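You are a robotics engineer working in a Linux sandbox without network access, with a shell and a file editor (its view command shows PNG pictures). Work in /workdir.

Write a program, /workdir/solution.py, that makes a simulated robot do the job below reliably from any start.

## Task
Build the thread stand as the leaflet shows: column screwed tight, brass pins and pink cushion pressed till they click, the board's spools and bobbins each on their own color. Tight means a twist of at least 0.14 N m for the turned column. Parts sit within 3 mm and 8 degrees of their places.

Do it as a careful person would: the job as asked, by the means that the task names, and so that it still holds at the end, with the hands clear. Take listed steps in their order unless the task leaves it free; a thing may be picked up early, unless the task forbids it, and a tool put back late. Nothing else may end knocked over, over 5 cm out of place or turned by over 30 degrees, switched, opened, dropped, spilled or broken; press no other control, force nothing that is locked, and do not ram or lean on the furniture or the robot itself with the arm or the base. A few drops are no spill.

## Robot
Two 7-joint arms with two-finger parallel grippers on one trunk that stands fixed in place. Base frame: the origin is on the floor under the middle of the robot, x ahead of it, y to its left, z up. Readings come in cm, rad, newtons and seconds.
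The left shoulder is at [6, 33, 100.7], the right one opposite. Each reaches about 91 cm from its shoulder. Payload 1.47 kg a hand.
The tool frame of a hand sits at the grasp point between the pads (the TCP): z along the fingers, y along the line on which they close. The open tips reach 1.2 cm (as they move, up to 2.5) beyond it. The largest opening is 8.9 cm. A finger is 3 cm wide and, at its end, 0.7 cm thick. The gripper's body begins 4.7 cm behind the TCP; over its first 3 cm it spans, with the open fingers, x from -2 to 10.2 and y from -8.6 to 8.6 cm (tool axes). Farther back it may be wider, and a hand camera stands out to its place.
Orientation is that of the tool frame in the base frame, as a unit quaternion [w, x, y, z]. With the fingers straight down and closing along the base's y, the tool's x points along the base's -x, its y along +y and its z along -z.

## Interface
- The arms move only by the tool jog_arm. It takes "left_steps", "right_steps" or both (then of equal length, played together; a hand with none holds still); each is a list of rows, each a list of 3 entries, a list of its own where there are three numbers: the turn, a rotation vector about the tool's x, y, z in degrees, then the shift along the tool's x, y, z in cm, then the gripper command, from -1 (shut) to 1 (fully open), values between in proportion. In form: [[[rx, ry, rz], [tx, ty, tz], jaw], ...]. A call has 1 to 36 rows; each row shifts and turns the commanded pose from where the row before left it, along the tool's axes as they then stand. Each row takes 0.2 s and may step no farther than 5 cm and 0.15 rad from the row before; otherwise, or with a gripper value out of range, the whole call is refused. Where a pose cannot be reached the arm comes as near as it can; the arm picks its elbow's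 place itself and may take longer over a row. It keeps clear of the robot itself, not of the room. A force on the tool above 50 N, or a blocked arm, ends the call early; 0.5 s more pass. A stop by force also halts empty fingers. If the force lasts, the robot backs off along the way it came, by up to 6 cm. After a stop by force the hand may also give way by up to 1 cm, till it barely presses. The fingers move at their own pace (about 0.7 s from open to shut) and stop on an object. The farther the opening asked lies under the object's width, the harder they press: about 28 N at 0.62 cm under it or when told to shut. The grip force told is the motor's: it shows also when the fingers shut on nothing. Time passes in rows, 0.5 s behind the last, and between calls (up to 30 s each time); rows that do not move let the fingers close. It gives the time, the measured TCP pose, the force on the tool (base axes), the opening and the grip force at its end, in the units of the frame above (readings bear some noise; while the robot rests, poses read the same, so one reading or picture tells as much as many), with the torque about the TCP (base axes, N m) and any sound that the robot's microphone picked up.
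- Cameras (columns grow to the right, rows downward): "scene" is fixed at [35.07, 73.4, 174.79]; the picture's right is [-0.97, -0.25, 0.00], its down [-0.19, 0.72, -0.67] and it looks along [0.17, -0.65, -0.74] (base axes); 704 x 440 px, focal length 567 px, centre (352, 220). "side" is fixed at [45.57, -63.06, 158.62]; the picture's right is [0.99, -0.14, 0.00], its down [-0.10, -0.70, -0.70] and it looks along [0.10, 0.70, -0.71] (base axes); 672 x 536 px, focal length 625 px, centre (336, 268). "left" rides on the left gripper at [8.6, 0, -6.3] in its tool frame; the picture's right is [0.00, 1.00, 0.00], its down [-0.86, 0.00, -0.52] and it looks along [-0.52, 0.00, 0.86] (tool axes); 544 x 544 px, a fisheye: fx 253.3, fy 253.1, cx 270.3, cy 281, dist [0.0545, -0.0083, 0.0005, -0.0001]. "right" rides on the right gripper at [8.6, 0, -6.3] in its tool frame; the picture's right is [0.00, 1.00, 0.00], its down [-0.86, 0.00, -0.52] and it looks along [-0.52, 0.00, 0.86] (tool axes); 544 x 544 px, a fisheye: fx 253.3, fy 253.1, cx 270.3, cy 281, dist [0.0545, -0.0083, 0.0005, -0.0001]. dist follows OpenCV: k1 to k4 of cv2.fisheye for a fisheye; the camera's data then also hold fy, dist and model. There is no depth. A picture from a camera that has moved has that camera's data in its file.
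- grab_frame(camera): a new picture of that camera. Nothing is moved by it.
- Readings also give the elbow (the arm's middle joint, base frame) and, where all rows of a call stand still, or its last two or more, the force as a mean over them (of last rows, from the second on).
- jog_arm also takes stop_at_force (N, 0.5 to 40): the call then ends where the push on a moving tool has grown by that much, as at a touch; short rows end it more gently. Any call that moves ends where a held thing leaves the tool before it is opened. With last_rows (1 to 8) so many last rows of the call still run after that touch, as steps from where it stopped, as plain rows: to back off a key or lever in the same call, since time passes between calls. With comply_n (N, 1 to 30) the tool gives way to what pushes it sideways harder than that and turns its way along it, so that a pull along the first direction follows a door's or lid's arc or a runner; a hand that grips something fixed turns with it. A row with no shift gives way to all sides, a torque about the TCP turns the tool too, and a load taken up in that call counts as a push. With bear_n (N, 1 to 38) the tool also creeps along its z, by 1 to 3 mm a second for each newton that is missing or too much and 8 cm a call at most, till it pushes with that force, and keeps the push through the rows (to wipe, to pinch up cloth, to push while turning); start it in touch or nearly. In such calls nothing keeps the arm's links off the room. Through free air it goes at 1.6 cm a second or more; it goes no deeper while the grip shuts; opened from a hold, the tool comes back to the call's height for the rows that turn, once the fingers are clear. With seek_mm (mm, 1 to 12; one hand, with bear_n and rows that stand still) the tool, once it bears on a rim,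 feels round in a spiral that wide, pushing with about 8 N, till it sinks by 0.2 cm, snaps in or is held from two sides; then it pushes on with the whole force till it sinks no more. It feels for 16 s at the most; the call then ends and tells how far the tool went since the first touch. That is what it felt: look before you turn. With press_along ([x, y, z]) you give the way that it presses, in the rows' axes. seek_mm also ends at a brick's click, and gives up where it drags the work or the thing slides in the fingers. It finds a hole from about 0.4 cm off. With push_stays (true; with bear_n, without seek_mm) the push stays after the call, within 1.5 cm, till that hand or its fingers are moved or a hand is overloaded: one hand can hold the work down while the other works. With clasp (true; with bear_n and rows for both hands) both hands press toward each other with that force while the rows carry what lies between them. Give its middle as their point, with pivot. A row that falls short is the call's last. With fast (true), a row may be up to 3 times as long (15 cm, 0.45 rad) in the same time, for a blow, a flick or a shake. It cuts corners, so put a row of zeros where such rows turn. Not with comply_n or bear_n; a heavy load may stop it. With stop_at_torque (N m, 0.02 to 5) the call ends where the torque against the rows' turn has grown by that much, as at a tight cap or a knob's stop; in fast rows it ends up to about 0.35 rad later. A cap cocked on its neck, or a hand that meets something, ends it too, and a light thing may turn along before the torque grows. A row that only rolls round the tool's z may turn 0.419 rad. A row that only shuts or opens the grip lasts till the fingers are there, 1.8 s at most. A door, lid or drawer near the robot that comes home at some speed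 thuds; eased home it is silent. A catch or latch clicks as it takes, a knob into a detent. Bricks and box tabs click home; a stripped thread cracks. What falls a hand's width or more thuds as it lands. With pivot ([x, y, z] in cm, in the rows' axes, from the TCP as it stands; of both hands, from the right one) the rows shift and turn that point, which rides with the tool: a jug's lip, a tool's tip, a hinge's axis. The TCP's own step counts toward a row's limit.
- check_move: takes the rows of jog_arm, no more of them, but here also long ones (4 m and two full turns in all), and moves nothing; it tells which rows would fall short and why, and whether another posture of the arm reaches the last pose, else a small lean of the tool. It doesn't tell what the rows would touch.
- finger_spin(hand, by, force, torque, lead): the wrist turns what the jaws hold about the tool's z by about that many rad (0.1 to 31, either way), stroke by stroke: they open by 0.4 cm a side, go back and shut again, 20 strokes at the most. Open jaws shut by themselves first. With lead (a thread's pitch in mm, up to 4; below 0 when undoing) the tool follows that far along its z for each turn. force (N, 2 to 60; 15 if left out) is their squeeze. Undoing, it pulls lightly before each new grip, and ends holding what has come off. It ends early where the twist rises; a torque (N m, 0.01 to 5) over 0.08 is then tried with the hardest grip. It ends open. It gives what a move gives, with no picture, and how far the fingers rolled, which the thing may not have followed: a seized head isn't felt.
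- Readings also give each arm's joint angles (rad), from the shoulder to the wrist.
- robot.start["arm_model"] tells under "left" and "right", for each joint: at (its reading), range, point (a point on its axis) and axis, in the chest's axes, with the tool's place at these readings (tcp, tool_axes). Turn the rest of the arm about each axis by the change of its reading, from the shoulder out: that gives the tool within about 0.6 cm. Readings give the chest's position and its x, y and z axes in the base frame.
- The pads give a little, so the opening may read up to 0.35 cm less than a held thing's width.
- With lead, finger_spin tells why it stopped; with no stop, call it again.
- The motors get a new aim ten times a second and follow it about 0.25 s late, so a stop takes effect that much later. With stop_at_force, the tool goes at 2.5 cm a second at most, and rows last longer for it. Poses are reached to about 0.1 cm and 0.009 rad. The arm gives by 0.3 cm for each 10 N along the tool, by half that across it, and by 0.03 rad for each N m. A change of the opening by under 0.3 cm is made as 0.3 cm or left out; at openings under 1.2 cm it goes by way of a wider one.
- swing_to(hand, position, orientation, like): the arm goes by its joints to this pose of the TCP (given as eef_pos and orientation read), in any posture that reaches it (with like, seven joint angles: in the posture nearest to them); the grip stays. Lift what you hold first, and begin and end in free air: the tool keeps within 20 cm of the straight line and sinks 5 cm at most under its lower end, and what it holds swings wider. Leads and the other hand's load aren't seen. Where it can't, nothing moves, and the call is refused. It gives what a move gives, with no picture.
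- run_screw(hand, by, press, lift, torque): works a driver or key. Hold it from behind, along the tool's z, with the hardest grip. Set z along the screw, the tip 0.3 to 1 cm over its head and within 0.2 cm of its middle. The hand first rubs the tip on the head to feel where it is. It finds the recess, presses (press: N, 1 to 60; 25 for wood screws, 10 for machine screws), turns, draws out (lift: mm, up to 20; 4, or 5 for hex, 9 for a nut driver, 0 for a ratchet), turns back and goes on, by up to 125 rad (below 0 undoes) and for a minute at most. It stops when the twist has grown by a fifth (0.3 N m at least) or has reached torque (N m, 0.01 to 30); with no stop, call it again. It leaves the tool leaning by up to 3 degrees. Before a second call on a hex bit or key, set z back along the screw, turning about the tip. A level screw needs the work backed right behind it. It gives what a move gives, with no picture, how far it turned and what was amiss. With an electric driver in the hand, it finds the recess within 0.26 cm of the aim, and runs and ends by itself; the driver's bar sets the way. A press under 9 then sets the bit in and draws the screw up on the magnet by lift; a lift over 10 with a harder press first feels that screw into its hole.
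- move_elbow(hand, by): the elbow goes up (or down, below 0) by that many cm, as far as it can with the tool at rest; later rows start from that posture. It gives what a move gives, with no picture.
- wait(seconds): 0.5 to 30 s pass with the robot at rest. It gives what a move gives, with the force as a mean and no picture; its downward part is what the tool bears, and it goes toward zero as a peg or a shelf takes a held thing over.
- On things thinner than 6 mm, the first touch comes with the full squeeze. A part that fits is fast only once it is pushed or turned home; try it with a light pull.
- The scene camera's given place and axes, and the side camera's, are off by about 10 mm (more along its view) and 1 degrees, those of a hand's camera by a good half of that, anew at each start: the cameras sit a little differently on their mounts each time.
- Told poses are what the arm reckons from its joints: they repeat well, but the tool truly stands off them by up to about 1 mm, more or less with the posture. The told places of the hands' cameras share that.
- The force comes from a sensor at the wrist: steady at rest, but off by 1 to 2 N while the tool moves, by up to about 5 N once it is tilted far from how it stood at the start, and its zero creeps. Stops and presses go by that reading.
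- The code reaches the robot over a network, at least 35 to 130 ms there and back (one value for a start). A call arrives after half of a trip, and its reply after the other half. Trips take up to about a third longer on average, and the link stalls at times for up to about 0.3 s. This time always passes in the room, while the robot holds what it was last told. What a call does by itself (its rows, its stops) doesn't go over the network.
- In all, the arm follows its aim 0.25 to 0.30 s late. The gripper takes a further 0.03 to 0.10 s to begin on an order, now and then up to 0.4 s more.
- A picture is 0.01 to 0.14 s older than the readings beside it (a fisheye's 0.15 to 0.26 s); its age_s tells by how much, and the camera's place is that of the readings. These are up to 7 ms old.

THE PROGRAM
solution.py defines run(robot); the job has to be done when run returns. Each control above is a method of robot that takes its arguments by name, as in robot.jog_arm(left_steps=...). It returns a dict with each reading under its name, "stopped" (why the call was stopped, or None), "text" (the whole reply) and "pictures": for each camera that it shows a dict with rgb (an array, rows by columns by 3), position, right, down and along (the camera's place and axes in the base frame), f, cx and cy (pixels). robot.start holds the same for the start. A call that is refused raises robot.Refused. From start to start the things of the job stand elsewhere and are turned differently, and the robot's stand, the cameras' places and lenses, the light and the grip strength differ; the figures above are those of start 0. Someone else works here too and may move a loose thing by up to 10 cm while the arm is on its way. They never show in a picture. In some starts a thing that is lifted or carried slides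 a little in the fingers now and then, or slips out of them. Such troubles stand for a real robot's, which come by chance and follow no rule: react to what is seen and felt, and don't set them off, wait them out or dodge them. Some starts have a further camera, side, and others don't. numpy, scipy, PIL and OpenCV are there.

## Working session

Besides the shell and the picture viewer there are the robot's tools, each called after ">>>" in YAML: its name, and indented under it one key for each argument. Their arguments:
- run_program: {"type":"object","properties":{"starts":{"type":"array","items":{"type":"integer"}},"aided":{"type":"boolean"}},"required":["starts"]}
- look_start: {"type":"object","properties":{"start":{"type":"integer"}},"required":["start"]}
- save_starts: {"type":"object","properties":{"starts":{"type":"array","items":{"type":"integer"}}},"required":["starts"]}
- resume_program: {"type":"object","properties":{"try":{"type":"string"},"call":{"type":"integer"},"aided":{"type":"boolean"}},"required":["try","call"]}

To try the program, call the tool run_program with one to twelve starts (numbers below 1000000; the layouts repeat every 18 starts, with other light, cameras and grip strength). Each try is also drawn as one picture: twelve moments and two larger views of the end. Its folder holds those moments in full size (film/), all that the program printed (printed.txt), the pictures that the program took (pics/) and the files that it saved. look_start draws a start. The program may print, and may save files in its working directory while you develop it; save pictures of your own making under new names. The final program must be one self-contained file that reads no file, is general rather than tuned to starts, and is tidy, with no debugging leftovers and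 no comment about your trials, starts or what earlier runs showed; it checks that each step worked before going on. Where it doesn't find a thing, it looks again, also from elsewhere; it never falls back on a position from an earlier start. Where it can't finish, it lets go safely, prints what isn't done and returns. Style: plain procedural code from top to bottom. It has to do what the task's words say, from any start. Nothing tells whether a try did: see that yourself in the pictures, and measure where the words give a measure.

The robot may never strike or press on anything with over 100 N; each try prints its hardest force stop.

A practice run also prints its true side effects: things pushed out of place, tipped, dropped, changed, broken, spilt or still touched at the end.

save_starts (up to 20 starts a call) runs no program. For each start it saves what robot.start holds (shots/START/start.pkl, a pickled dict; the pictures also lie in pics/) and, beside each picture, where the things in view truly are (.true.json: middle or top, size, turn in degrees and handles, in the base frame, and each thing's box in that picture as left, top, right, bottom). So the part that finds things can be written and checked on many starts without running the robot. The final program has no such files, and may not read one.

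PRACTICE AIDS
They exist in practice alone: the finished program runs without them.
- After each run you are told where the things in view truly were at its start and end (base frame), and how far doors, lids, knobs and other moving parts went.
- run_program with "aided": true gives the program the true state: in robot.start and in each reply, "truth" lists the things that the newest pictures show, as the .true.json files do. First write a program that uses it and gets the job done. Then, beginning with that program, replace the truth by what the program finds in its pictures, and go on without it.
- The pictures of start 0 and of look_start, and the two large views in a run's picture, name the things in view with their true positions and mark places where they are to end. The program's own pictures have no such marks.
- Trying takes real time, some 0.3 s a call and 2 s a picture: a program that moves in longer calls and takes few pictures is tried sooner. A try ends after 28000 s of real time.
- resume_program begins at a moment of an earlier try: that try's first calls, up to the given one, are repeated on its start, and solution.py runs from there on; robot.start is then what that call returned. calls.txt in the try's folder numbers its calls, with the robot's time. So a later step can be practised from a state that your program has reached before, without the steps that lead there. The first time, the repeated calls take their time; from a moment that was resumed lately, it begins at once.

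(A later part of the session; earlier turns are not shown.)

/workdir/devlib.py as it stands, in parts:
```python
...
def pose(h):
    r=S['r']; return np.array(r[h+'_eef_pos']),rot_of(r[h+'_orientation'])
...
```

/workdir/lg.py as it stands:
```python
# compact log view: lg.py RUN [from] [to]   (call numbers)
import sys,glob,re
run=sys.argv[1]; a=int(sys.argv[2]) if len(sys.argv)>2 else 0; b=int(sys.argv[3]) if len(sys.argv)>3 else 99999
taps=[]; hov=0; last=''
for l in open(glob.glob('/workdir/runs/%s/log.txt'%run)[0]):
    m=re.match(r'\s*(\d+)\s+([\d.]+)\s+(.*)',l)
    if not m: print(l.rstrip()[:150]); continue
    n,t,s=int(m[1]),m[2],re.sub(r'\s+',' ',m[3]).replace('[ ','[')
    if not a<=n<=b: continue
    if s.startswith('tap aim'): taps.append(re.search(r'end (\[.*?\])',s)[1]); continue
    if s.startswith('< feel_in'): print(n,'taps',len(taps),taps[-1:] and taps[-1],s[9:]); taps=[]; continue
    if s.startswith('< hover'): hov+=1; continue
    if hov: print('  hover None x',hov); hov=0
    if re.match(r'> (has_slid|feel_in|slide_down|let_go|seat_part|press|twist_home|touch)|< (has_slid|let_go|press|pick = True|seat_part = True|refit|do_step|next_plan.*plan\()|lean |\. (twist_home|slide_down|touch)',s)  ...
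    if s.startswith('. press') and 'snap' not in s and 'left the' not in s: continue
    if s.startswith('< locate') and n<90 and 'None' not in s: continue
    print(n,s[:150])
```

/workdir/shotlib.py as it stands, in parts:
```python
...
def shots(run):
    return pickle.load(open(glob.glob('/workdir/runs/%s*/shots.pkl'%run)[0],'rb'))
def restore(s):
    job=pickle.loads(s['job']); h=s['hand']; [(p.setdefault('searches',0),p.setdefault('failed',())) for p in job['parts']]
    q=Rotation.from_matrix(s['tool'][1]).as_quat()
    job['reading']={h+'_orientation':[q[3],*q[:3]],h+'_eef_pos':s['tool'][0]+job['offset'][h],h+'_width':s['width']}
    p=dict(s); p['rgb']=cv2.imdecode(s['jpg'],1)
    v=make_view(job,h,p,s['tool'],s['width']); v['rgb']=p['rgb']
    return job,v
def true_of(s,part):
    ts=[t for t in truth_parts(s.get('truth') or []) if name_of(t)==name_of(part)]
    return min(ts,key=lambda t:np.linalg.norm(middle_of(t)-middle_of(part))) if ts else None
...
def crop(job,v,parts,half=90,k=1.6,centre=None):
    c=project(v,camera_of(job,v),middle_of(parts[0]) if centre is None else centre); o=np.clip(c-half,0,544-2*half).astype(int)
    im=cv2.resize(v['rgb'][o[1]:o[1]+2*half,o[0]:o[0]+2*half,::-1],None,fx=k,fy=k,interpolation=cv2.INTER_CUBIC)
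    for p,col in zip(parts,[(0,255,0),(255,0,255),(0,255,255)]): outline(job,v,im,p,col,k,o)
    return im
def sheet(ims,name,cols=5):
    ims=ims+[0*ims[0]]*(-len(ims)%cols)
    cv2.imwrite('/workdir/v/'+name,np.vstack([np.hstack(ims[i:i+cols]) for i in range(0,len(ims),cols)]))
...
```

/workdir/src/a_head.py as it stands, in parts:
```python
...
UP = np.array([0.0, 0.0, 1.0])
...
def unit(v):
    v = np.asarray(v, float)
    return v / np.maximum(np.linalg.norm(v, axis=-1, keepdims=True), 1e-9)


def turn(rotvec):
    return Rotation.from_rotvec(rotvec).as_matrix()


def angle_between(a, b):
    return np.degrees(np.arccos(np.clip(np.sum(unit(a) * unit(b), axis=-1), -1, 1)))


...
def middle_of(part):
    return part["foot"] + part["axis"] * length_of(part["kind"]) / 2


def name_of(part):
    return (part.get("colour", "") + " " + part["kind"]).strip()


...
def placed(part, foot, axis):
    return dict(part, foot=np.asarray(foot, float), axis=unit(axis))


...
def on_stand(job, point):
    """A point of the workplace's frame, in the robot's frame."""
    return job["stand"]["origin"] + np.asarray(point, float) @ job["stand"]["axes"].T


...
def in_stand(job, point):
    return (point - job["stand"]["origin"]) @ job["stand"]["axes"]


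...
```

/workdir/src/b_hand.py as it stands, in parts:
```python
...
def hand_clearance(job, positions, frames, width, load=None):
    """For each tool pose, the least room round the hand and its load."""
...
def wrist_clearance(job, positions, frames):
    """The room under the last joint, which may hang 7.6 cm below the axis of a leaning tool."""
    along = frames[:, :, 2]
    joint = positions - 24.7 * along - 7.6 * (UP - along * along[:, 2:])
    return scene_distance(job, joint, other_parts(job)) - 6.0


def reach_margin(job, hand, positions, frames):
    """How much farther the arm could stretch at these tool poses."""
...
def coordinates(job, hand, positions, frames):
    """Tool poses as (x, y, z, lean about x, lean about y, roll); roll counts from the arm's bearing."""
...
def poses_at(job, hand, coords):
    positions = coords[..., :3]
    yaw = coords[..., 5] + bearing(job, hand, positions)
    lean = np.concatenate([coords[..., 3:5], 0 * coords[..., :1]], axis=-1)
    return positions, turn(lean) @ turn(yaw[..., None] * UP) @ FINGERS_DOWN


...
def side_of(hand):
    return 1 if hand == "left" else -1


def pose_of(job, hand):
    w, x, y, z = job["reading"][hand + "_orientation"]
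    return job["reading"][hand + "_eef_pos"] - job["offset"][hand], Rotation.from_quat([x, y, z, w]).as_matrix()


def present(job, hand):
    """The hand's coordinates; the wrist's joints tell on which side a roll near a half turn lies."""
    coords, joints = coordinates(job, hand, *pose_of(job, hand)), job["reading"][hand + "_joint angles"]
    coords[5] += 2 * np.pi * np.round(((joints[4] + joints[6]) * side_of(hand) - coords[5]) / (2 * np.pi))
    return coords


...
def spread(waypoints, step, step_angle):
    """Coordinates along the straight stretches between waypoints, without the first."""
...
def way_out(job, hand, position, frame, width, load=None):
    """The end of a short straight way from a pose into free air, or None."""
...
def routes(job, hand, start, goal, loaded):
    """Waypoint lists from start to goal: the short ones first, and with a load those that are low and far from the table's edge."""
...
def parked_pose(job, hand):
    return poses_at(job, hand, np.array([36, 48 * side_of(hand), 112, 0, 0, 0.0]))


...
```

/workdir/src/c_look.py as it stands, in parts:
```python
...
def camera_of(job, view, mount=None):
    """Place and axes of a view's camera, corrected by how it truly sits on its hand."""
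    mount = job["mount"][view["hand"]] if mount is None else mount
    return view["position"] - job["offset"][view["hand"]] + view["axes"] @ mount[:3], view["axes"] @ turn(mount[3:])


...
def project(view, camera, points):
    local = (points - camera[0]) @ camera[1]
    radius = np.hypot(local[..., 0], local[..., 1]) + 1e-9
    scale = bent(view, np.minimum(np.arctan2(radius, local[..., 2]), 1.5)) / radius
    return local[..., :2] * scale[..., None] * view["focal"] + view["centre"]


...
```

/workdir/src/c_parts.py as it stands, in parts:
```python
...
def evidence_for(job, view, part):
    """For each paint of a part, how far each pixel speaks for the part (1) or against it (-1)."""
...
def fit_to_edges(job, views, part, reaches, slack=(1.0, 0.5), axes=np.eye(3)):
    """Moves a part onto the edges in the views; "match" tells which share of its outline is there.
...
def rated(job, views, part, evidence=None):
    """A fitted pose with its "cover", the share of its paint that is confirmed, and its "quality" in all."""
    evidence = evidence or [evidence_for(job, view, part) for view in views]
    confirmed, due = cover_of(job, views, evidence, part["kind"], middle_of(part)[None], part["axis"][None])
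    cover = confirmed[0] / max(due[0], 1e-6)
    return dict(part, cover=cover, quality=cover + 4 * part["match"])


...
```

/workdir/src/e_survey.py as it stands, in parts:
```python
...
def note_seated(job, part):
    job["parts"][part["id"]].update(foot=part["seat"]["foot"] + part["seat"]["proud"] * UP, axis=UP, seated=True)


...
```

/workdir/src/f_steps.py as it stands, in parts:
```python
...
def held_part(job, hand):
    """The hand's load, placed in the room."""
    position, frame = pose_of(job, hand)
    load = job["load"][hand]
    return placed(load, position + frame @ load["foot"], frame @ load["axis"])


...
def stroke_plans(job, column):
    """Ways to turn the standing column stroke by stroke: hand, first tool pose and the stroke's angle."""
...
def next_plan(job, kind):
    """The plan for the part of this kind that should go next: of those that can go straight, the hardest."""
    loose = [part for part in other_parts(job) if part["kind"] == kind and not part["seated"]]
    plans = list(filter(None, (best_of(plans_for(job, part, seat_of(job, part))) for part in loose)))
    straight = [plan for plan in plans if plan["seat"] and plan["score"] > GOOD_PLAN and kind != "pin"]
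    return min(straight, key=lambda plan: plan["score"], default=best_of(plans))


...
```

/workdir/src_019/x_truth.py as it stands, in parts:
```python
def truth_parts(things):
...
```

View /workdir/v/a.png

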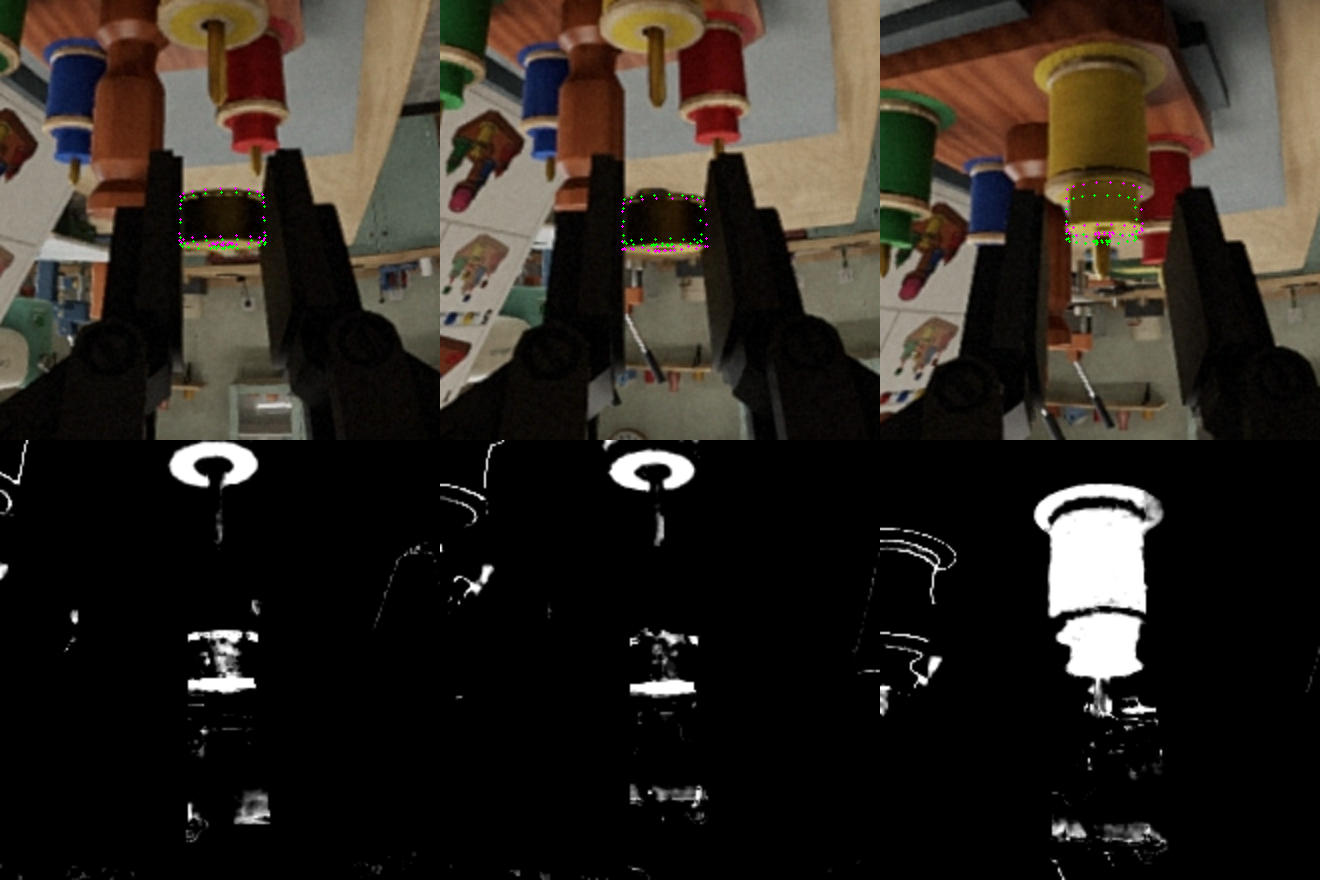

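```bash
cd /workdir && ls runs | tr '\n' ' '; cat > tslid.py <<'E'
from shotlib import *
for run in sys.argv[1:]:
  for s in shots(run):
    if s['stack'][-1]!='has_slid' or not s['truth']: continue
    job,v=restore(s); h=s['hand']
    if not job['load'][h]: continue
    part=held_part(job,h); t=true_of(s,part); frame=pose_of(job,h)[1]
    if t is None: continue
    views=[v]; evidence=[evidence_for(job,v,part)]
    kept = rated(job, views, fit_to_edges(job, views, part, (2, 1.5), ((0.08, 0.03, 0.08), 0.015), frame), evidence)
    tilts = (0, -0.25, 0.25) if part["kind"] == "column" else (0,)
    grip, best = pose_of(job, h)[0] + frame[:, 2], kept
    for x, z, tilt in itertools.product((-1.4, -0.7, 0, 0.7, 1.4), (0, 0.7, 1.4), tilts):
        spin = turn(tilt * frame[:, 1])
        guess = placed(part, grip + spin @ (part["foot"] - grip) + frame @ (x, 0, z), spin @ part["axis"])
        fit = fit_to_edges(job, views, guess, (5, 4, 3, 2, 1.5), ((0.4, 0.03, 0.4), (0.15, 0.01, 0.15)), frame)
        best = max(best, rated(job, views, fit, evidence), key=lambda pose: pose["quality"])
    sight=unit(middle_of(part)-camera_of(job,v)[0]); perp=np.cross(frame[:,1],sight)
    d=middle_of(best)-middle_of(part); e=middle_of(t)-middle_of(part)
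    if best['quality']>kept['quality']+.2 or np.linalg.norm(e)>.3:
        print(run[-11:],s['n'],name_of(part),'q %.2f->%.2f'%(kept['quality'],best['quality']),'fit sight %.2f perp %.2f'%(d@sight,d@perp),'| true sight %.2f perp %.2f'%(e@sight,e@perp),'world',e,'down %.0f'%angle_between(sight,-UP))
E
(OMP_NUM_THREADS=1 python tslid.py 019_start16 020_start0 020_start10 020_start11 020_start14 023_start0 > o1.txt &  OMP_NUM_THREADS=1 python tslid.py 023_start1 023_start2 023_start3 023_start4 023_start5 > o2.txt; wait); cat o1.txt o2.txt
```

```text
002_start0 003_start0 004_start0 005_start0 006_start8 007_start17 007_start8 008_start17 009_start17 010_start17 011_start17 012_start17 013_start17 014_start17 015_start0 015_start14 016_start0 016_start1 016_start2 016_start3 016_start4 016_start5 016_start6 016_start7 016_start8 017_start10 017_start11 017_start12 017_start13 017_start14 017_start15 017_start16 017_start17 017_start9 018_start17 019_start0 019_start11 019_start14 019_start16 020_start0 020_start10 020_start11 020_start14 021_start0 022_start0 023_start0 023_start1 023_start2 023_start3 023_start4 023_start5 Traceback (most recent call last):
  File "/workdir/tslid.py", line 4, in <module>
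    if s['stack'][-1]!='has_slid' or not s['truth']: continue
       ~~~~~~~~~~^^^^
IndexError: list index out of range
Traceback (most recent call last):
  File "/workdir/tslid.py", line 4, in <module>
    if s['stack'][-1]!='has_slid' or not s['truth']: continue
       ~~~~~~~~~~^^^^
IndexError: list index out of range
```

```bash
cd /workdir && python lg.py 023_start2 355 400 | cut -c1-150 | head -50; echo; python lg.py 023_start3 105 125 | cut -c1-150 | head -20
```

```text
359 hold [0.75 0. 2.93] [-0. -0. -1.] true-est [-0. -0.11 0.08] tilt 0
361 taps 1 [-0.01 -0.07 1.26]  = True
363 < slide_down = 0.27
367 on seat blue bobbin 1 True true-est [0.03 -0.11 0.05] tilt 0
367 < seat_part = None
367 > pick plan(left red bobbin 4.0 w2.00+1.3 slant -15 lean 25 roll 41 final)
367 < travel left [51.74 -8.4 90.92] 3.30 = False
367 < reach_around left red bobbin [-10.44 -12.46 -1.78] [-0.65 -0. 0.76] [52.65 -8.4 89.03] 3.30 = None
367 < pick = False
367 > pick plan(left red bobbin 3.9 w2.00+1.3 slant 0 lean 40 roll 41 final)
367 < travel left [51.37 -8.4 90.98] 3.30 = False
367 < reach_around left red bobbin [-10.44 -12.46 -1.78] [-0.65 -0. 0.76] [52.74 -8.4 89.39] 3.30 = None
367 < pick = False
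367 > pick plan(left green bobbin 4.1 w2.00+1.3 slant 14 lean 15 roll 4 final)
367 < travel left [65.25 -7.35 92.48] 3.30 = False
367 < reach_around left green bobbin [1.59 -11.59 -1.4 ] [-0. 0. 1.] [65.86 -7.7 89.87] 3.30 = None
367 < pick = False
367 > pick plan(left green bobbin 4.1 w2.00+1.3 slant 14 lean 15 roll -10 final)
367 < travel left [65.42 -7.38 91.9 ] 3.30 = False
367 < reach_around left green bobbin [1.59 -11.59 -1.4 ] [-0. 0. 1.] [65.81 -7.77 89.87] 3.30 = None
367 < pick = False
367 > pick plan(left green bobbin 4.1 w2.00+1.3 slant 14 lean 15 roll 19 final)
367 < travel left [65.36 -7.49 91.9 ] 3.30 = False
367 < reach_around left green bobbin [1.59 -11.59 -1.4 ] [-0. 0. 1.] [65.89 -7.63 89.87] 3.30 = None
367 < pick = False
367 > pick plan(left green bobbin 4.1 w2.00+1.3 slant 14 lean 15 roll -25 final)
367 < travel left [65.47 -7.34 91.9 ] 3.30 = False
367 < reach_around left green bobbin [1.59 -11.59 -1.4 ] [-0. 0. 1.] [65.75 -7.81 89.87] 3.30 = None
367 < pick = False
367 > search 
384 < locate [5] yellow bobbin = yellow bobbin [12.16 -12.13 0.95] [0.9 -0.02 0.43] m0.38 c0.29
384 < locate [5] red bobbin = red bobbin [-10.46 -12.43 -1.82] [-0.66 0.02 0.76] m0.57 c0.79
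384 < locate [5] green bobbin = green bobbin [1.61 -11.6 -1.4 ] [-0. -0. 1.] m0.62 c0.92
384 > look_closer [5] yellow bobbin [12.16 -12.13 0.95] [0.9 -0.02 0.43] m0.38 c0.29
393 < locate [8] yellow bobbin [12.16 -12.13 0.95] [0.9 -0.02 0.43] m0.38 c0.29 = yellow bobbin [12.72 -11.95 0.39] [0.51 -0.8 0.31] m0.31 c0.44
393 < look_closer = None
393 < search = None
393 > pick plan(right green bobbin 4.1 w2.00+1.3 slant 14 lean 15 roll 6 final)
397 seen_again green bobbin [1.61 -11.6 -1.4 ] [-0. -0. 1.] -> [-0.02 0. 0. ] m0.87 c1.00 true-est [0. -0.04 0.05] tilt 0

106 taps 1 [-0. 0.03 0.39]  = True
108 < slide_down = 0.35
112 on seat column 1 True true-est [0.09 -0.01 0.2 ] tilt 0
112 < seat_part = None
112 > screw_tight column [0. 0. 5.4] [0. 0. 1.]
115 < travel right [63.91 -0.99 101.51] 3.85 = False
115 < reach_around right column [0. 0. 5.4] [0. 0. 1.] [63.91 -0.99 97.01] 3.85 = None
115 < travel right [63.91 -0.99 101.51] 3.85 = False
115 < reach_around right column [0. 0. 5.4] [0. 0. 1.] [63.91 -0.99 97.01] 3.85 = None
115 < travel right [63.91 -0.99 101.51] 3.85 = False
115 < reach_around right column [0. 0. 5.4] [0. 0. 1.] [63.91 -0.99 97.01] 3.85 = None
118 seen_again column [0. 0. 5.4] [0. 0. 1.] -> [-0.01 -0.01 0. ] m0.33 c0.00 true-est [0.09 -0. -0.1 ] tilt 0
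```

```bash
cd /workdir && sed -i "s/if s\['stack'\]\[-1\]!='has_slid'/if s['stack'][-1:]!=['has_slid']/" tslid.py && (OMP_NUM_THREADS=1 python tslid.py 019_start16 020_start0 020_start10 020_start11 020_start14 023_start0 > o1.txt &  OMP_NUM_THREADS=1 python tslid.py 023_start1 023_start2 023_start3 023_start4 023_start5 > o2.txt; wait); cat o1.txt o2.txt
```

```text
019_start16 123 column q 2.94->3.47 fit sight 0.16 perp 0.07 | true sight 0.06 perp 0.12 world [-0.01  0.09 -0.1 ] down 103
019_start16 205 pin q 1.54->2.45 fit sight 0.98 perp -0.09 | true sight 0.02 perp -0.13 world [-0.11 -0.07  0.04] down 29
019_start16 208 pin q 1.64->2.54 fit sight 0.47 perp 0.34 | true sight -0.45 perp 0.16 world [0.29 0.24 0.29] down 32
019_start16 211 pin q 1.65->2.64 fit sight 0.51 perp 0.46 | true sight -0.85 perp -0.17 world [0.21 0.22 0.81] down 33
019_start16 241 pin q 2.33->3.01 fit sight 0.51 perp 0.40 | true sight 0.01 perp 0.04 world [ 0.04  0.01 -0.03] down 30
019_start16 244 pin q 2.02->3.04 fit sight 0.98 perp -0.17 | true sight -0.48 perp -0.12 world [0.07 0.13 0.47] down 31
019_start16 247 pin q 2.45->3.08 fit sight 0.99 perp -0.00 | true sight -0.86 perp 0.16 world [0.21 0.58 0.62] down 34
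019_start16 322 pin q 1.50->2.18 fit sight 0.96 perp -0.09 | true sight 0.05 perp -0.13 world [-0.13  0.01  0.05] down 42
019_start16 325 pin q 1.39->1.70 fit sight 0.52 perp 0.49 | true sight -0.37 perp 0.21 world [ 0.38 -0.13  0.11] down 45
019_start16 328 pin q 1.23->1.79 fit sight 0.43 perp -0.46 | true sight -0.88 perp -0.29 world [ 0.37 -0.1   0.84] down 43
019_start16 361 pin q 0.73->2.29 fit sight 1.00 perp -0.92 | true sight 1.52 perp 0.38 world [-0.67 -0.26 -1.4 ] down 41
019_start16 364 pin q 0.43->2.05 fit sight 0.96 perp -1.06 | true sight 1.20 perp 0.79 world [-0.26 -0.1  -1.41] down 45
019_start16 367 pin q 0.95->2.17 fit sight 2.02 perp -0.18 | true sight 1.35 perp 0.39 world [-0.58 -0.23 -1.26] down 43
019_start16 714 pin q 1.45->3.23 fit sight 0.96 perp -1.17 | true sight 0.31 perp -1.36 world [ 0.   -0.03  1.39] down 103
019_start16 792 yellow spool q 2.76->3.00 fit sight -0.05 perp -0.08 | true sight -0.01 perp -0.07 world [-0.05 -0.02  0.04] down 32
020_start0 150 column q 1.96->2.30 fit sight 0.01 perp 0.09 | true sight 0.13 perp 0.03 world [-0.05 -0.08 -0.12] down 14
020_start10 166 column q 2.55->3.16 fit sight 0.16 perp -0.04 | true sight 0.24 perp -0.16 world [-0.05 -0.19  0.21] down 103
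020_start10 413 green spool q 2.97->3.28 fit sight -0.09 perp -0.02 | true sight 0.15 perp 0.00 world [ 0.04  0.02 -0.14] down 16
020_start10 539 blue bobbin q 3.22->3.53 fit sight -0.04 perp -0.00 | true sight 0.10 perp -0.06 world [-0.05 -0.1   0.03] down 76
020_start10 558 collar q 2.28->2.59 fit sight -0.04 perp -0.12 | true sight -0.07 perp -0.00 world [-0.02  0.07  0.06] down 34
020_start11 116 column q 1.64->1.93 fit sight -0.06 perp 0.10 | true sight 0.02 perp 0.03 world [ 0.05 -0.01 -0.01] down 10
020_start14 151 column q 3.22->3.57 fit sight 0.17 perp 0.07 | true sight -0.00 perp 0.07 world [-0.05  0.01 -0.06] down 107
020_start14 401 green spool q 3.88->4.10 fit sight -0.12 perp 0.01 | true sight -0.01 perp -0.02 world [-0.01  0.    0.02] down 32
020_start14 458 red spool q 3.63->3.84 fit sight -0.12 perp 0.00 | true sight 0.01 perp 0.07 world [ 0.05 -0.01 -0.05] down 33
020_start14 475 yellow bobbin q 3.31->3.73 fit sight -0.09 perp -0.04 | true sight -0.02 perp -0.05 world [-0.    0.03  0.05] down 43
020_start14 530 red bobbin q 3.32->3.74 fit sight 0.01 perp -0.06 | true sight 0.01 perp -0.02 world [-0.03 -0.02  0.01] down 45
023_start0 116 column q 2.27->2.62 fit sight 0.24 perp 0.83 | true sight 0.10 perp -0.09 world [-0.    0.06 -0.11] down 14
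023_start0 294 red spool q 3.54->3.84 fit sight -0.06 perp 0.10 | true sight 0.06 perp -0.01 world [ 0.   -0.01 -0.06] down 13
023_start0 862 yellow bobbin q 2.65->2.93 fit sight -0.05 perp 0.00 | true sight 0.02 perp -0.03 world [0.05 0.   0.02] down 77
023_start0 882 collar q 2.25->2.71 fit sight -0.16 perp -0.00 | true sight -0.11 perp 0.05 world [0.07 0.11 0.04] down 44
023_start0 906 cushion q 2.81->3.06 fit sight -0.08 perp 0.00 | true sight -0.02 perp -0.05 world [-0.01  0.04  0.05] down 43
023_start1 95 column q 3.51->3.97 fit sight 0.12 perp -0.03 | true sight 0.10 perp -0.02 world [-0.07  0.07  0.05] down 112
023_start1 294 blue spool q 2.99->3.22 fit sight -0.05 perp 0.07 | true sight -0.05 perp 0.12 world [ 0.07 -0.11  0.01] down 18
023_start1 470 collar q 2.39->3.18 fit sight -0.30 perp -0.01 | true sight -0.14 perp 0.06 world [0.16 0.   0.03] down 53
023_start1 494 cushion q 2.28->2.49 fit sight 0.37 perp -0.05 | true sight 0.15 perp 0.03 world [-0.06  0.13 -0.04] down 85
023_start2 99 column q 3.13->3.61 fit sight 0.17 perp 0.01 | true sight 0.10 perp 0.03 world [ 0.03 -0.14 -0.01] down 103
023_start2 287 green spool q 3.57->3.79 fit sight -0.16 perp -0.04 | true sight -0.07 perp -0.12 world [-0.06 -0.06  0.12] down 28
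023_start2 543 yellow bobbin q 3.60->3.88 fit sight -0.02 perp -0.06 | true sight 0.00 perp -0.09 world [-0.09 -0.07  0.07] down 47
023_start2 591 cushion q 3.09->3.29 fit sight -0.08 perp 0.04 | true sight -0.04 perp 0.00 world [ 0.07 -0.07  0.04] down 29
023_start3 104 column q 3.27->3.48 fit sight 0.10 perp 0.04 | true sight -0.05 perp 0.17 world [ 0.06 -0.02 -0.18] down 103
023_start3 416 green bobbin q 2.54->2.87 fit sight 0.01 perp -0.08 | true sight 0.06 perp 0.04 world [ 0.1   0.03 -0.07] down 59
023_start3 492 red bobbin q 3.36->3.57 fit sight -0.00 perp 0.06 | true sight -0.01 perp 0.22 world [ 0.17  0.03 -0.14] down 44
023_start4 108 column q 2.74->3.18 fit sight 0.07 perp -0.07 | true sight 0.01 perp -0.07 world [-0.   -0.01  0.07] down 105
023_start4 310 green spool q 2.92->3.40 fit sight -0.16 perp 0.08 | true sight -0.19 perp -0.04 world [ 0.04 -0.05  0.19] down 2
023_start4 389 green bobbin q 2.56->3.04 fit sight 0.04 perp -0.07 | true sight -0.03 perp -0.10 world [-0.01 -0.08  0.08] down 32
023_start4 500 cushion q 1.91->2.21 fit sight -0.02 perp -0.09 | true sight -0.08 perp -0.07 world [ 0.02 -0.06  0.09] down 76
023_start5 125 column q 2.58->3.08 fit sight 0.21 perp 0.01 | true sight 0.08 perp -0.01 world [-0.01 -0.1   0.03] down 99
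023_start5 334 red spool q 3.36->3.70 fit sight -0.01 perp 0.14 | true sight 0.21 perp 0.07 world [ 0.1   0.01 -0.2 ] down 9
023_start5 439 red bobbin q 3.43->3.77 fit sight -0.05 perp -0.03 | true sight -0.01 perp -0.06 world [-0.04 -0.04  0.05] down 49
023_start5 456 yellow bobbin q 2.50->2.84 fit sight 0.99 perp 0.16 | true sight 0.04 perp 0.09 world [ 0.03  0.03 -0.09] down 81
023_start5 459 yellow bobbin q 2.29->2.30 fit sight -0.54 perp 0.06 | true sight -0.98 perp -0.10 world [-0.37 -0.89  0.22] down 83
```

```bash
cd /workdir && cat > t2.py <<'E'
from shotlib import *
import collections
def why(job,hand,position,frame,width):
    load = job["load"][hand]
    start, goal = present(job, hand), coordinates(job, hand, position, frame)
    ends = hand_clearance(job, *poses_at(job, hand, np.array([start, goal])), width, load)
    P,F=poses_at(job, hand, np.array([start, goal]))
    print('start',start,'goal',goal,'ends',ends,'reach',reach_margin(job,hand,P,F),'wrist',wrist_clearance(job,P,F))
    C=collections.Counter()
    for waypoints in routes(job, hand, start, goal, load is not None):
        coords = spread(waypoints, 1.0, 0.07)
        positions, frames = poses_at(job, hand, coords)
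        if reach_margin(job, hand, positions, frames).min() < 0.3: C['reach']+=1; continue
        needed = np.minimum.reduce([ends[0] - 0.15 + 0.2 * np.linalg.norm(positions - start[:3], axis=1),
                                    ends[1] - 0.15 + 0.2 * np.linalg.norm(positions - goal[:3], axis=1),
                                    np.full(len(coords), 1.3)])
        bad=hand_clearance(job, positions, frames, width, load) < needed
        if bad.any(): C['clear %d'%(10*np.argmax(bad)/len(bad))]+=1; continue
        if wrist_clearance(job, positions, frames).min() < 0: C['wrist']+=1; continue
        C['ok']+=1
    print(C)
def fake(job,hand,pos=None,frame=None):
    if pos is not None:
        q=Rotation.from_matrix(frame).as_quat(); job['reading'].update({hand+'_orientation':[q[3],*q[:3]],hand+'_eef_pos':pos+job['offset'][hand],hand+'_width':8.88})
    r=coordinates(job,hand,*pose_of(job,hand))[5]; job['reading'][hand+'_joint angles']=[0,0,0,0,0,1,r*side_of(hand)]
if __name__=='__main__':
  s=[s for s in shots('023_start2') if s['n']==367][0]; job,v=restore(s); h=s['hand']; print(h); fake(job,h)
  p=[p for p in job['parts'] if name_of(p)=='blue bobbin'][0]; note_seated(job,p); p['done']=True
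  plan=next_plan(job,'bobbin'); print(plan['hand'],name_of(plan['part']))
  st=way_out(job,h,plan['position'],plan['frame'],plan['opening'])
  why(job,h,st,plan['frame'],3.3)
  s=[s for s in shots('023_start3') if s['n']==112][0]; job,v=restore(s); h=s['hand']; print(h); fake(job,h)
  p=[p for p in job['parts'] if name_of(p)=='column'][0]; note_seated(job,p)
  for hand,pos,fr,stroke in stroke_plans(job,p)[:4]:
    if hand!=h: fake(job,hand,*parked_pose(job,hand))
    st=way_out(job,hand,pos,fr,3.85); print(hand,stroke); why(job,hand,st,fr,3.85)
E
OMP_NUM_THREADS=1 python t2.py
```

```text
left
left red bobbin
start [67.33  8.18 98.1  -0.   -0.    0.25] goal [51.74 -8.4  90.92  0.   -0.45  0.74] ends [1.25 1.35] reach [ 2.06 16.54] wrist [17.24 22.43]
Counter({'clear 0': 273, 'reach': 128})
left
right 3.141592653589793
start [ 36. -48. 112.   0.  -0.   0.] goal [ 63.91  -0.99 101.51   0.    -0.     1.59] ends [26.1   1.41] reach [20.22  0.72] wrist [46.47 21.  ]
Counter({'reach': 348, 'clear 9': 30, 'clear 8': 23})
right 3.141592653589793
start [ 36. -48. 112.   0.  -0.   0.] goal [ 63.91  -0.99 101.51   0.    -0.     1.33] ends [26.1   1.41] reach [20.22  0.72] wrist [46.47 21.  ]
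Counter({'reach': 348, 'clear 9': 39, 'clear 8': 14})
right 3.141592653589793
start [ 36. -48. 112.   0.  -0.   0.] goal [ 63.91  -0.99 101.51   0.    -0.     1.85] ends [26.1   1.41] reach [20.22  0.72] wrist [46.47 21.  ]
Counter({'reach': 348, 'clear 9': 32, 'clear 8': 21})
left 2.0943951023931953
start [65.78  3.53 97.26 -0.98  0.4   1.64] goal [ 62.67  -1.71 101.45   0.13  -0.23   1.07] ends [1.53 1.51] reach [2.71 3.69] wrist [ 3.83 28.46]
Counter({'reach': 138, 'ok': 123, 'clear 0': 50, 'clear 2': 17, 'clear 3': 15, 'clear 1': 12, 'clear 7': 12, 'clear 5': 10, 'clear 6': 8, 'clear 8': 8, 'clear 4': 7, 'clear 9': 1})
```

```bash
cd /workdir && cat troute.py; cat tplan.py; ls v/job*.pkl | tr '\n' ' '; python lg.py 023_start2 400 609 | grep -n -E "yellow|search|None" | cut -c1-150 | head -30
```

```text
# routes of the loaded hand over perceived layouts: troute.py N..
__name__='x'; exec(open('tplan.py').read())
class R:
    def check_move(s,**k): return dict(text='')
def put(job,hand,p,f,w):
    q=Rotation.from_matrix(f).as_quat(); c=coordinates(job,hand,p,f)
    job['reading']={hand+'_orientation':[q[3],*q[:3]],hand+'_eef_pos':p+job['offset'][hand],hand+'_width':w,hand+'_joint angles':[0,0,0,0,0,1,c[5]*side_of(hand)]}
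def carry(job,pl):
    hand=pl['hand']; put(job,hand,pl['position'],pl['frame'],pl['width']); take_as_load(job,hand,pl['part'],pl['width']); forget(job,pl['part'])
    out=way_out(job,hand,pl['position'],pl['frame'],pl['width'],job['load'][hand])
    put(job,hand,pl['position']+3*UP if out is None else out,pl['frame'],pl['width']); t=time.time(); fails=0
    seat=pl['seat']; goals=[(placed(job['load'][hand],seat['foot']+g*UP,UP),seat['entry']-g+np.array([1.2+SAG,.9])) for g in seat['gaps']] if seat else [(pl['goal'],(1.5+SAG,2.0))]
    for goal,hs in goals:
        for h in hs:
            for p,f in leaving_poses(job,hand,goal,h)[:4]:
                w=find_route(job,hand,p+h*UP,f,pl['width'])
                if w is not None:
                    P,F=poses_at(job,hand,spread(w,1,.07)); L=job['load'][hand]
                    low=in_stand(job,P[:,None]+part_balls(L)[:,:3]@F.transpose(0,2,1)); z=low[...,2].min(1)+2; x=low[...,0].mean(1)
                    job['load'][hand]=None
                    return 'fails %d %.0fs n %d; rows over 5cm: %d, of them x<-4: %d; max %.1f'%(fails,time.time()-t,len(P),(z>5).sum(),((z>5)&(x<-4)).sum(),z.max())
                fails+=1
    job['load'][hand]=None; return 'NO ROUTE <<<<<<'
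for s in map(int,sys.argv[1:]):
    job=load(s); job.update(robot=R(),jaw=dict.fromkeys(HANDS,-1),load=dict.fromkeys(HANDS)); job.setdefault('offset',{h:np.zeros(3) for h in HANDS})
    for kind in SEATS:
        for _ in range(8):
            if all(p['done'] for p in job['parts'] if p['kind']==kind): break
            pl=next_plan(job,kind)
            if not pl: print(s,kind,'NONE <<<<'); break
            p=job['parts'][pl['part']['id']]; at=in_stand(job,middle_of(p))
            print(s,name_of(p).ljust(13),at,'final' if pl['seat'] else 'RELAY','%.1f'%pl['score'],carry(job,pl),flush=True)
            if pl['seat']: p.update(foot=pl['seat']['foot'],axis=UP,done=True,seated=True)
            else: p.update(foot=pl['goal']['foot'],axis=pl['goal']['axis'])
# simulates the planner over perceived layouts: tplan.py N..
exec(open('shotlib.py').read())
np.set_printoptions(precision=1,suppress=True)
def show(job,pl):
    if not pl: return 'NONE'
    v=pl[0]
    return '%s %s %.2f w%.2f+%.1f slant %d lean %d roll %d gap %.1f'%('final' if v['seat'] else 'RELAY',v['hand'],v['score'],v['width'],v['opening']-v['width'],np.degrees(np.arctan2(v['part']['axis']@v['frame'][:,0],-v['part']['axis']@v['frame'][:,2])),angle_between(v['frame'][:,2],-UP),np.degrees(coordinates(job,v['hand'],v['position'],v['frame'])[5]),v['goal']['foot'][2]-(v['seat']['foot'][2] if v['seat'] else 0))
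def load(s):
    job=pickle.load(open(f'v/job{s}.pkl','rb'))
    job['base']=np.r_[job['stand']['origin'],np.arctan2(job['stand']['axes'][1,0],job['stand']['axes'][0,0])]
    job.setdefault('offset',{h:np.zeros(3) for h in HANDS})
    for p in job['parts']: p.update(seated=False,done=False,searches=0,failed=())
    return job
def simulate(job,s,kinds=SEATS,everything=False):
    for kind in kinds:
        relays=0
        while any(p['kind']==kind and not p['done'] for p in job['parts']):
            t=time.time(); pl=next_plan(job,kind); pl=[pl] if pl else []
            if not pl or relays>3:
                for p in job['parts']:
                    if p['kind']==kind and not p['done']: print(s,name_of(p),in_stand(job,middle_of(p)),p['axis'],'NONE <<<<<<<<'); p.update(done=True,seated=True,foot=seat_of(job,p)['foot'],axis=UP)
                break
            p=job['parts'][pl[0]['part']['id']]
            if everything or pl[0]['score']<3.3 or not pl[0]['seat'] or relays: print(s,name_of(p).ljust(14),in_stand(job,middle_of(p)),p['axis'],'%.0fs'%(time.time()-t),show(job,pl),flush=True)
            if pl[0]['seat']: p.update(foot=pl[0]['seat']['foot'],axis=UP,done=True,seated=True); relays=0
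            else: p.update(foot=pl[0]['goal']['foot'],axis=pl[0]['goal']['axis']); relays+=1
if __name__=='__main__':
  for s in map(int,sys.argv[1:]): simulate(load(s),s)
v/job0.pkl v/job1.pkl v/job10.pkl v/job12.pkl v/job13.pkl v/job14.pkl v/job15.pkl v/job16.pkl v/job17.pkl v/job2.pkl v/job3.pkl v/job4.pkl v/job5.pkl v/job6.pkl v/job7.pkl v/job8.pkl v/job9.pkl 5:412 < seat_part = None
12:437 < seat_part = None
13:437 < next_plan bobbin = None
14:437 > search 
15:531 < locate [30] yellow bobbin = yellow bobbin [-0.16 15.08 -1.4 ] [-0. -0. 1.] m0.59 c0.76
16:531 < search = None
17:531 > pick plan(left yellow bobbin 4.6 w2.00+1.3 slant 0 lean 0 roll -1 final)
18:535 seen_again yellow bobbin [-0.16 15.08 -1.4 ] [-0. -0. 1.] -> [0.05 0.04 -0. ] m0.82 c0.98 true-est [-0.03 -0.06 0.05] tilt 0
22:551 on seat yellow bobbin 1 True true-est [0.05 -0.12 0.05] tilt 0
23:551 < seat_part = None
30:579 < seat_part = None
36:607 < seat_part = None
```

```bash
cd /workdir && python lg.py 023_start0 300 880 | grep -v -E "seen_again.*->.*m0|^[0-9]+ (hold|taps|> pick|< seat_part|< look_closer|< search|joints|> unwind|< unwind)" | cut -c1-150 | head -90
```

```text
302 on seat red spool 1 True true-est [-0.12 0.05 0.02] tilt 0
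313 . travel [64.85 12.48 93.24] F [-0.2 0.2 -0.2] T [-0.03 -0.03 -0.03] w 0.0 20.7 the held thing left the tool; the commanded pose is now the 
313 < travel right [62.77 -5.74 101.83] = False
  hover None x 1
313 > search 
330 on seat green spool 3 False true-est [4.9 19.07 -2.38] tilt 90
330 < locate [5] green spool = green spool [8.87 14.63 -0.15] [-0.05 -0.98 0.17] m0.42 c0.83
330 > look_closer [5] green spool [8.87 14.63 -0.15] [-0.05 -0.98 0.17] m0.42 c0.83
344 < locate [8] green spool [8.87 14.63 -0.15] [-0.05 -0.98 0.17] m0.42 c0.83 = green spool [8.6 14.84 0.48] [0.91 0.01 0.41] m0.22 c0.75
360 < slide_down = 0.31
364 on seat yellow spool 1 True true-est [-0.1 -0.05 0.02] tilt 0
367 seen_again blue spool [-5.27 25.39 -0. ] [0. -0. 1.] -> None
367 < reach_around left blue spool [53.86 24.37 91.06] 4.45 = None
367 < pick = False
367 > search 
382 < locate [5] blue spool = blue spool [2.82 20.86 -0. ] [-0. 0. 1.] m0.63 c0.91
391 seen_again green spool [8.6 14.84 0.48] [0.91 0.01 0.41] -> None
391 < reach_around left blue spool [2.82 20.86 -0. ] [-0. 0. 1.] [61.94 19.82 91.05] 4.45 = None
391 < pick = False
391 > search 
483 < locate [30] green spool = green spool [8.8 14.92 0.09] [0.1 -0.99 0. ] m0.27 c0.68
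483 > look_closer [30] green spool [8.8 14.92 0.09] [0.1 -0.99 0. ] m0.27 c0.68
494 < locate [33] green spool [8.8 14.92 0.09] [0.1 -0.99 0. ] m0.27 c0.68 = green spool [8.62 14.84 0.34] [0.92 0.04 0.39] m0.20 c0.73
508 < slide_down = 0.31
512 on seat blue spool 1 True true-est [0.08 0.07 0.02] tilt 0
522 < pick = False
522 > search 
616 < locate [30] green spool = green spool [8.53 14.96 0.09] [0.29 -0.96 0. ] m0.23 c0.58
616 > look_closer [30] green spool [8.53 14.96 0.09] [0.29 -0.96 0. ] m0.23 c0.58
627 < locate [33] green spool [8.53 14.96 0.09] [0.29 -0.96 0. ] m0.23 c0.58 = green spool [8.69 14.74 0.68] [0.84 0.01 0.55] m0.24 c0.66
631 seen_again green spool [8.69 14.74 0.68] [-0.84 -0.01 -0.55] -> None
631 < reach_around left green spool [8.69 14.74 0.68] [-0.84 -0.01 -0.55] [66.08 13.66 90.85] 4.45 = None
631 < pick = False
631 > search 
723 < locate [30] green spool = green spool [8.97 14.76 -0.19] [0.02 0.99 0.12] m0.32 c0.78
723 > look_closer [30] green spool [8.97 14.76 -0.19] [0.02 0.99 0.12] m0.32 c0.78
734 < locate [33] green spool [8.97 14.76 -0.19] [0.02 0.99 0.12] m0.32 c0.78 = green spool [8.88 14.84 0.09] [-0.07 1. 0. ] m0.28 c0.85
743 > set_down left [1]
746 . set_down [62.45 16.95 90.98] F [0.4 0.7 0.1] T [-0.1 0.04 0.02] w 3.04 28.3 the force on the tool changed by as much as was asked; the c
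749 < set_down = None
772 < slide_down = 0.38
776 on seat green spool 1 True true-est [0. 0.07 0.02] tilt 180
795 < slide_down = 0.31
799 on seat green bobbin 1 True true-est [-0.1 0.07 0.02] tilt 0
814 < slide_down = 0.30
818 on seat red bobbin 1 True true-est [-0.02 0.05 0.02] tilt 0
835 < slide_down = 0.29
839 on seat blue bobbin 1 True true-est [-0.02 -0.03 0.02] tilt 0
847 > set_down left [1]
850 . set_down [65.28 22.9 90.58] F [1. 0.5 1. ] T [-0.06 0.2 0. ] w 1.96 28.2 the force on the tool changed by as much as was asked; the c
853 < set_down = None
  hover None x 1
866 < slide_down = 0.00
870 on seat yellow bobbin 1 True true-est [0.1 0.05 0.02] tilt 180
```

```bash
cd /workdir && cat > t1.py <<'E'
from shotlib import *
S=shots('023_start0')
ims=[]
for s in S:
    if 332<=s['n']<=344 or 724<=s['n']<=740 or s['n'] in (391,):
        job,v=restore(s)
        t=[t for t in truth_parts(s['truth']) if name_of(t)=='green spool']
        if not t: continue
        t=t[0]; print(s['n'],in_stand(job,middle_of(t)),t['axis'],job['stand']['axes'][0])
        im=crop(job,v,[t],half=110,k=2)
        c=project(v,camera_of(job,v),middle_of(t)); o=np.clip(c-110,0,544-220).astype(int)
        for x,z in ((10.1,-2),(10.1,-.4),(11.3,-.4)):
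            for p in project(v,camera_of(job,v),on_stand(job,[(x,y,z) for y in np.arange(5,20.3,.5)])): cv2.circle(im,tuple(int(a) for a in (p+.5-o)*2),1,(255,255,0),-1)
        ims.append(im)
sheet(ims[:6],'a.png',3)
E
OMP_NUM_THREADS=1 python t1.py
```

```text
338 [ 8.91 14.97 -0.38] [-0.  1.  0.] [1. 0. 0.]
341 [ 8.91 14.97 -0.38] [-0.  1.  0.] [1. 0. 0.]
344 [ 8.91 14.97 -0.38] [-0.  1.  0.] [1. 0. 0.]
391 [ 8.91 14.97 -0.38] [-0.  1.  0.] [1. 0. 0.]
728 [ 8.91 14.87 -0.38] [-0.  1.  0.] [1. 0. 0.]
731 [ 8.91 14.87 -0.38] [-0.  1.  0.] [1. 0. 0.]
734 [ 8.91 14.87 -0.38] [-0.  1.  0.] [1. 0. 0.]
738 [ 8.91 14.87 -0.38] [-0.  1.  0.] [1. 0. 0.]
```

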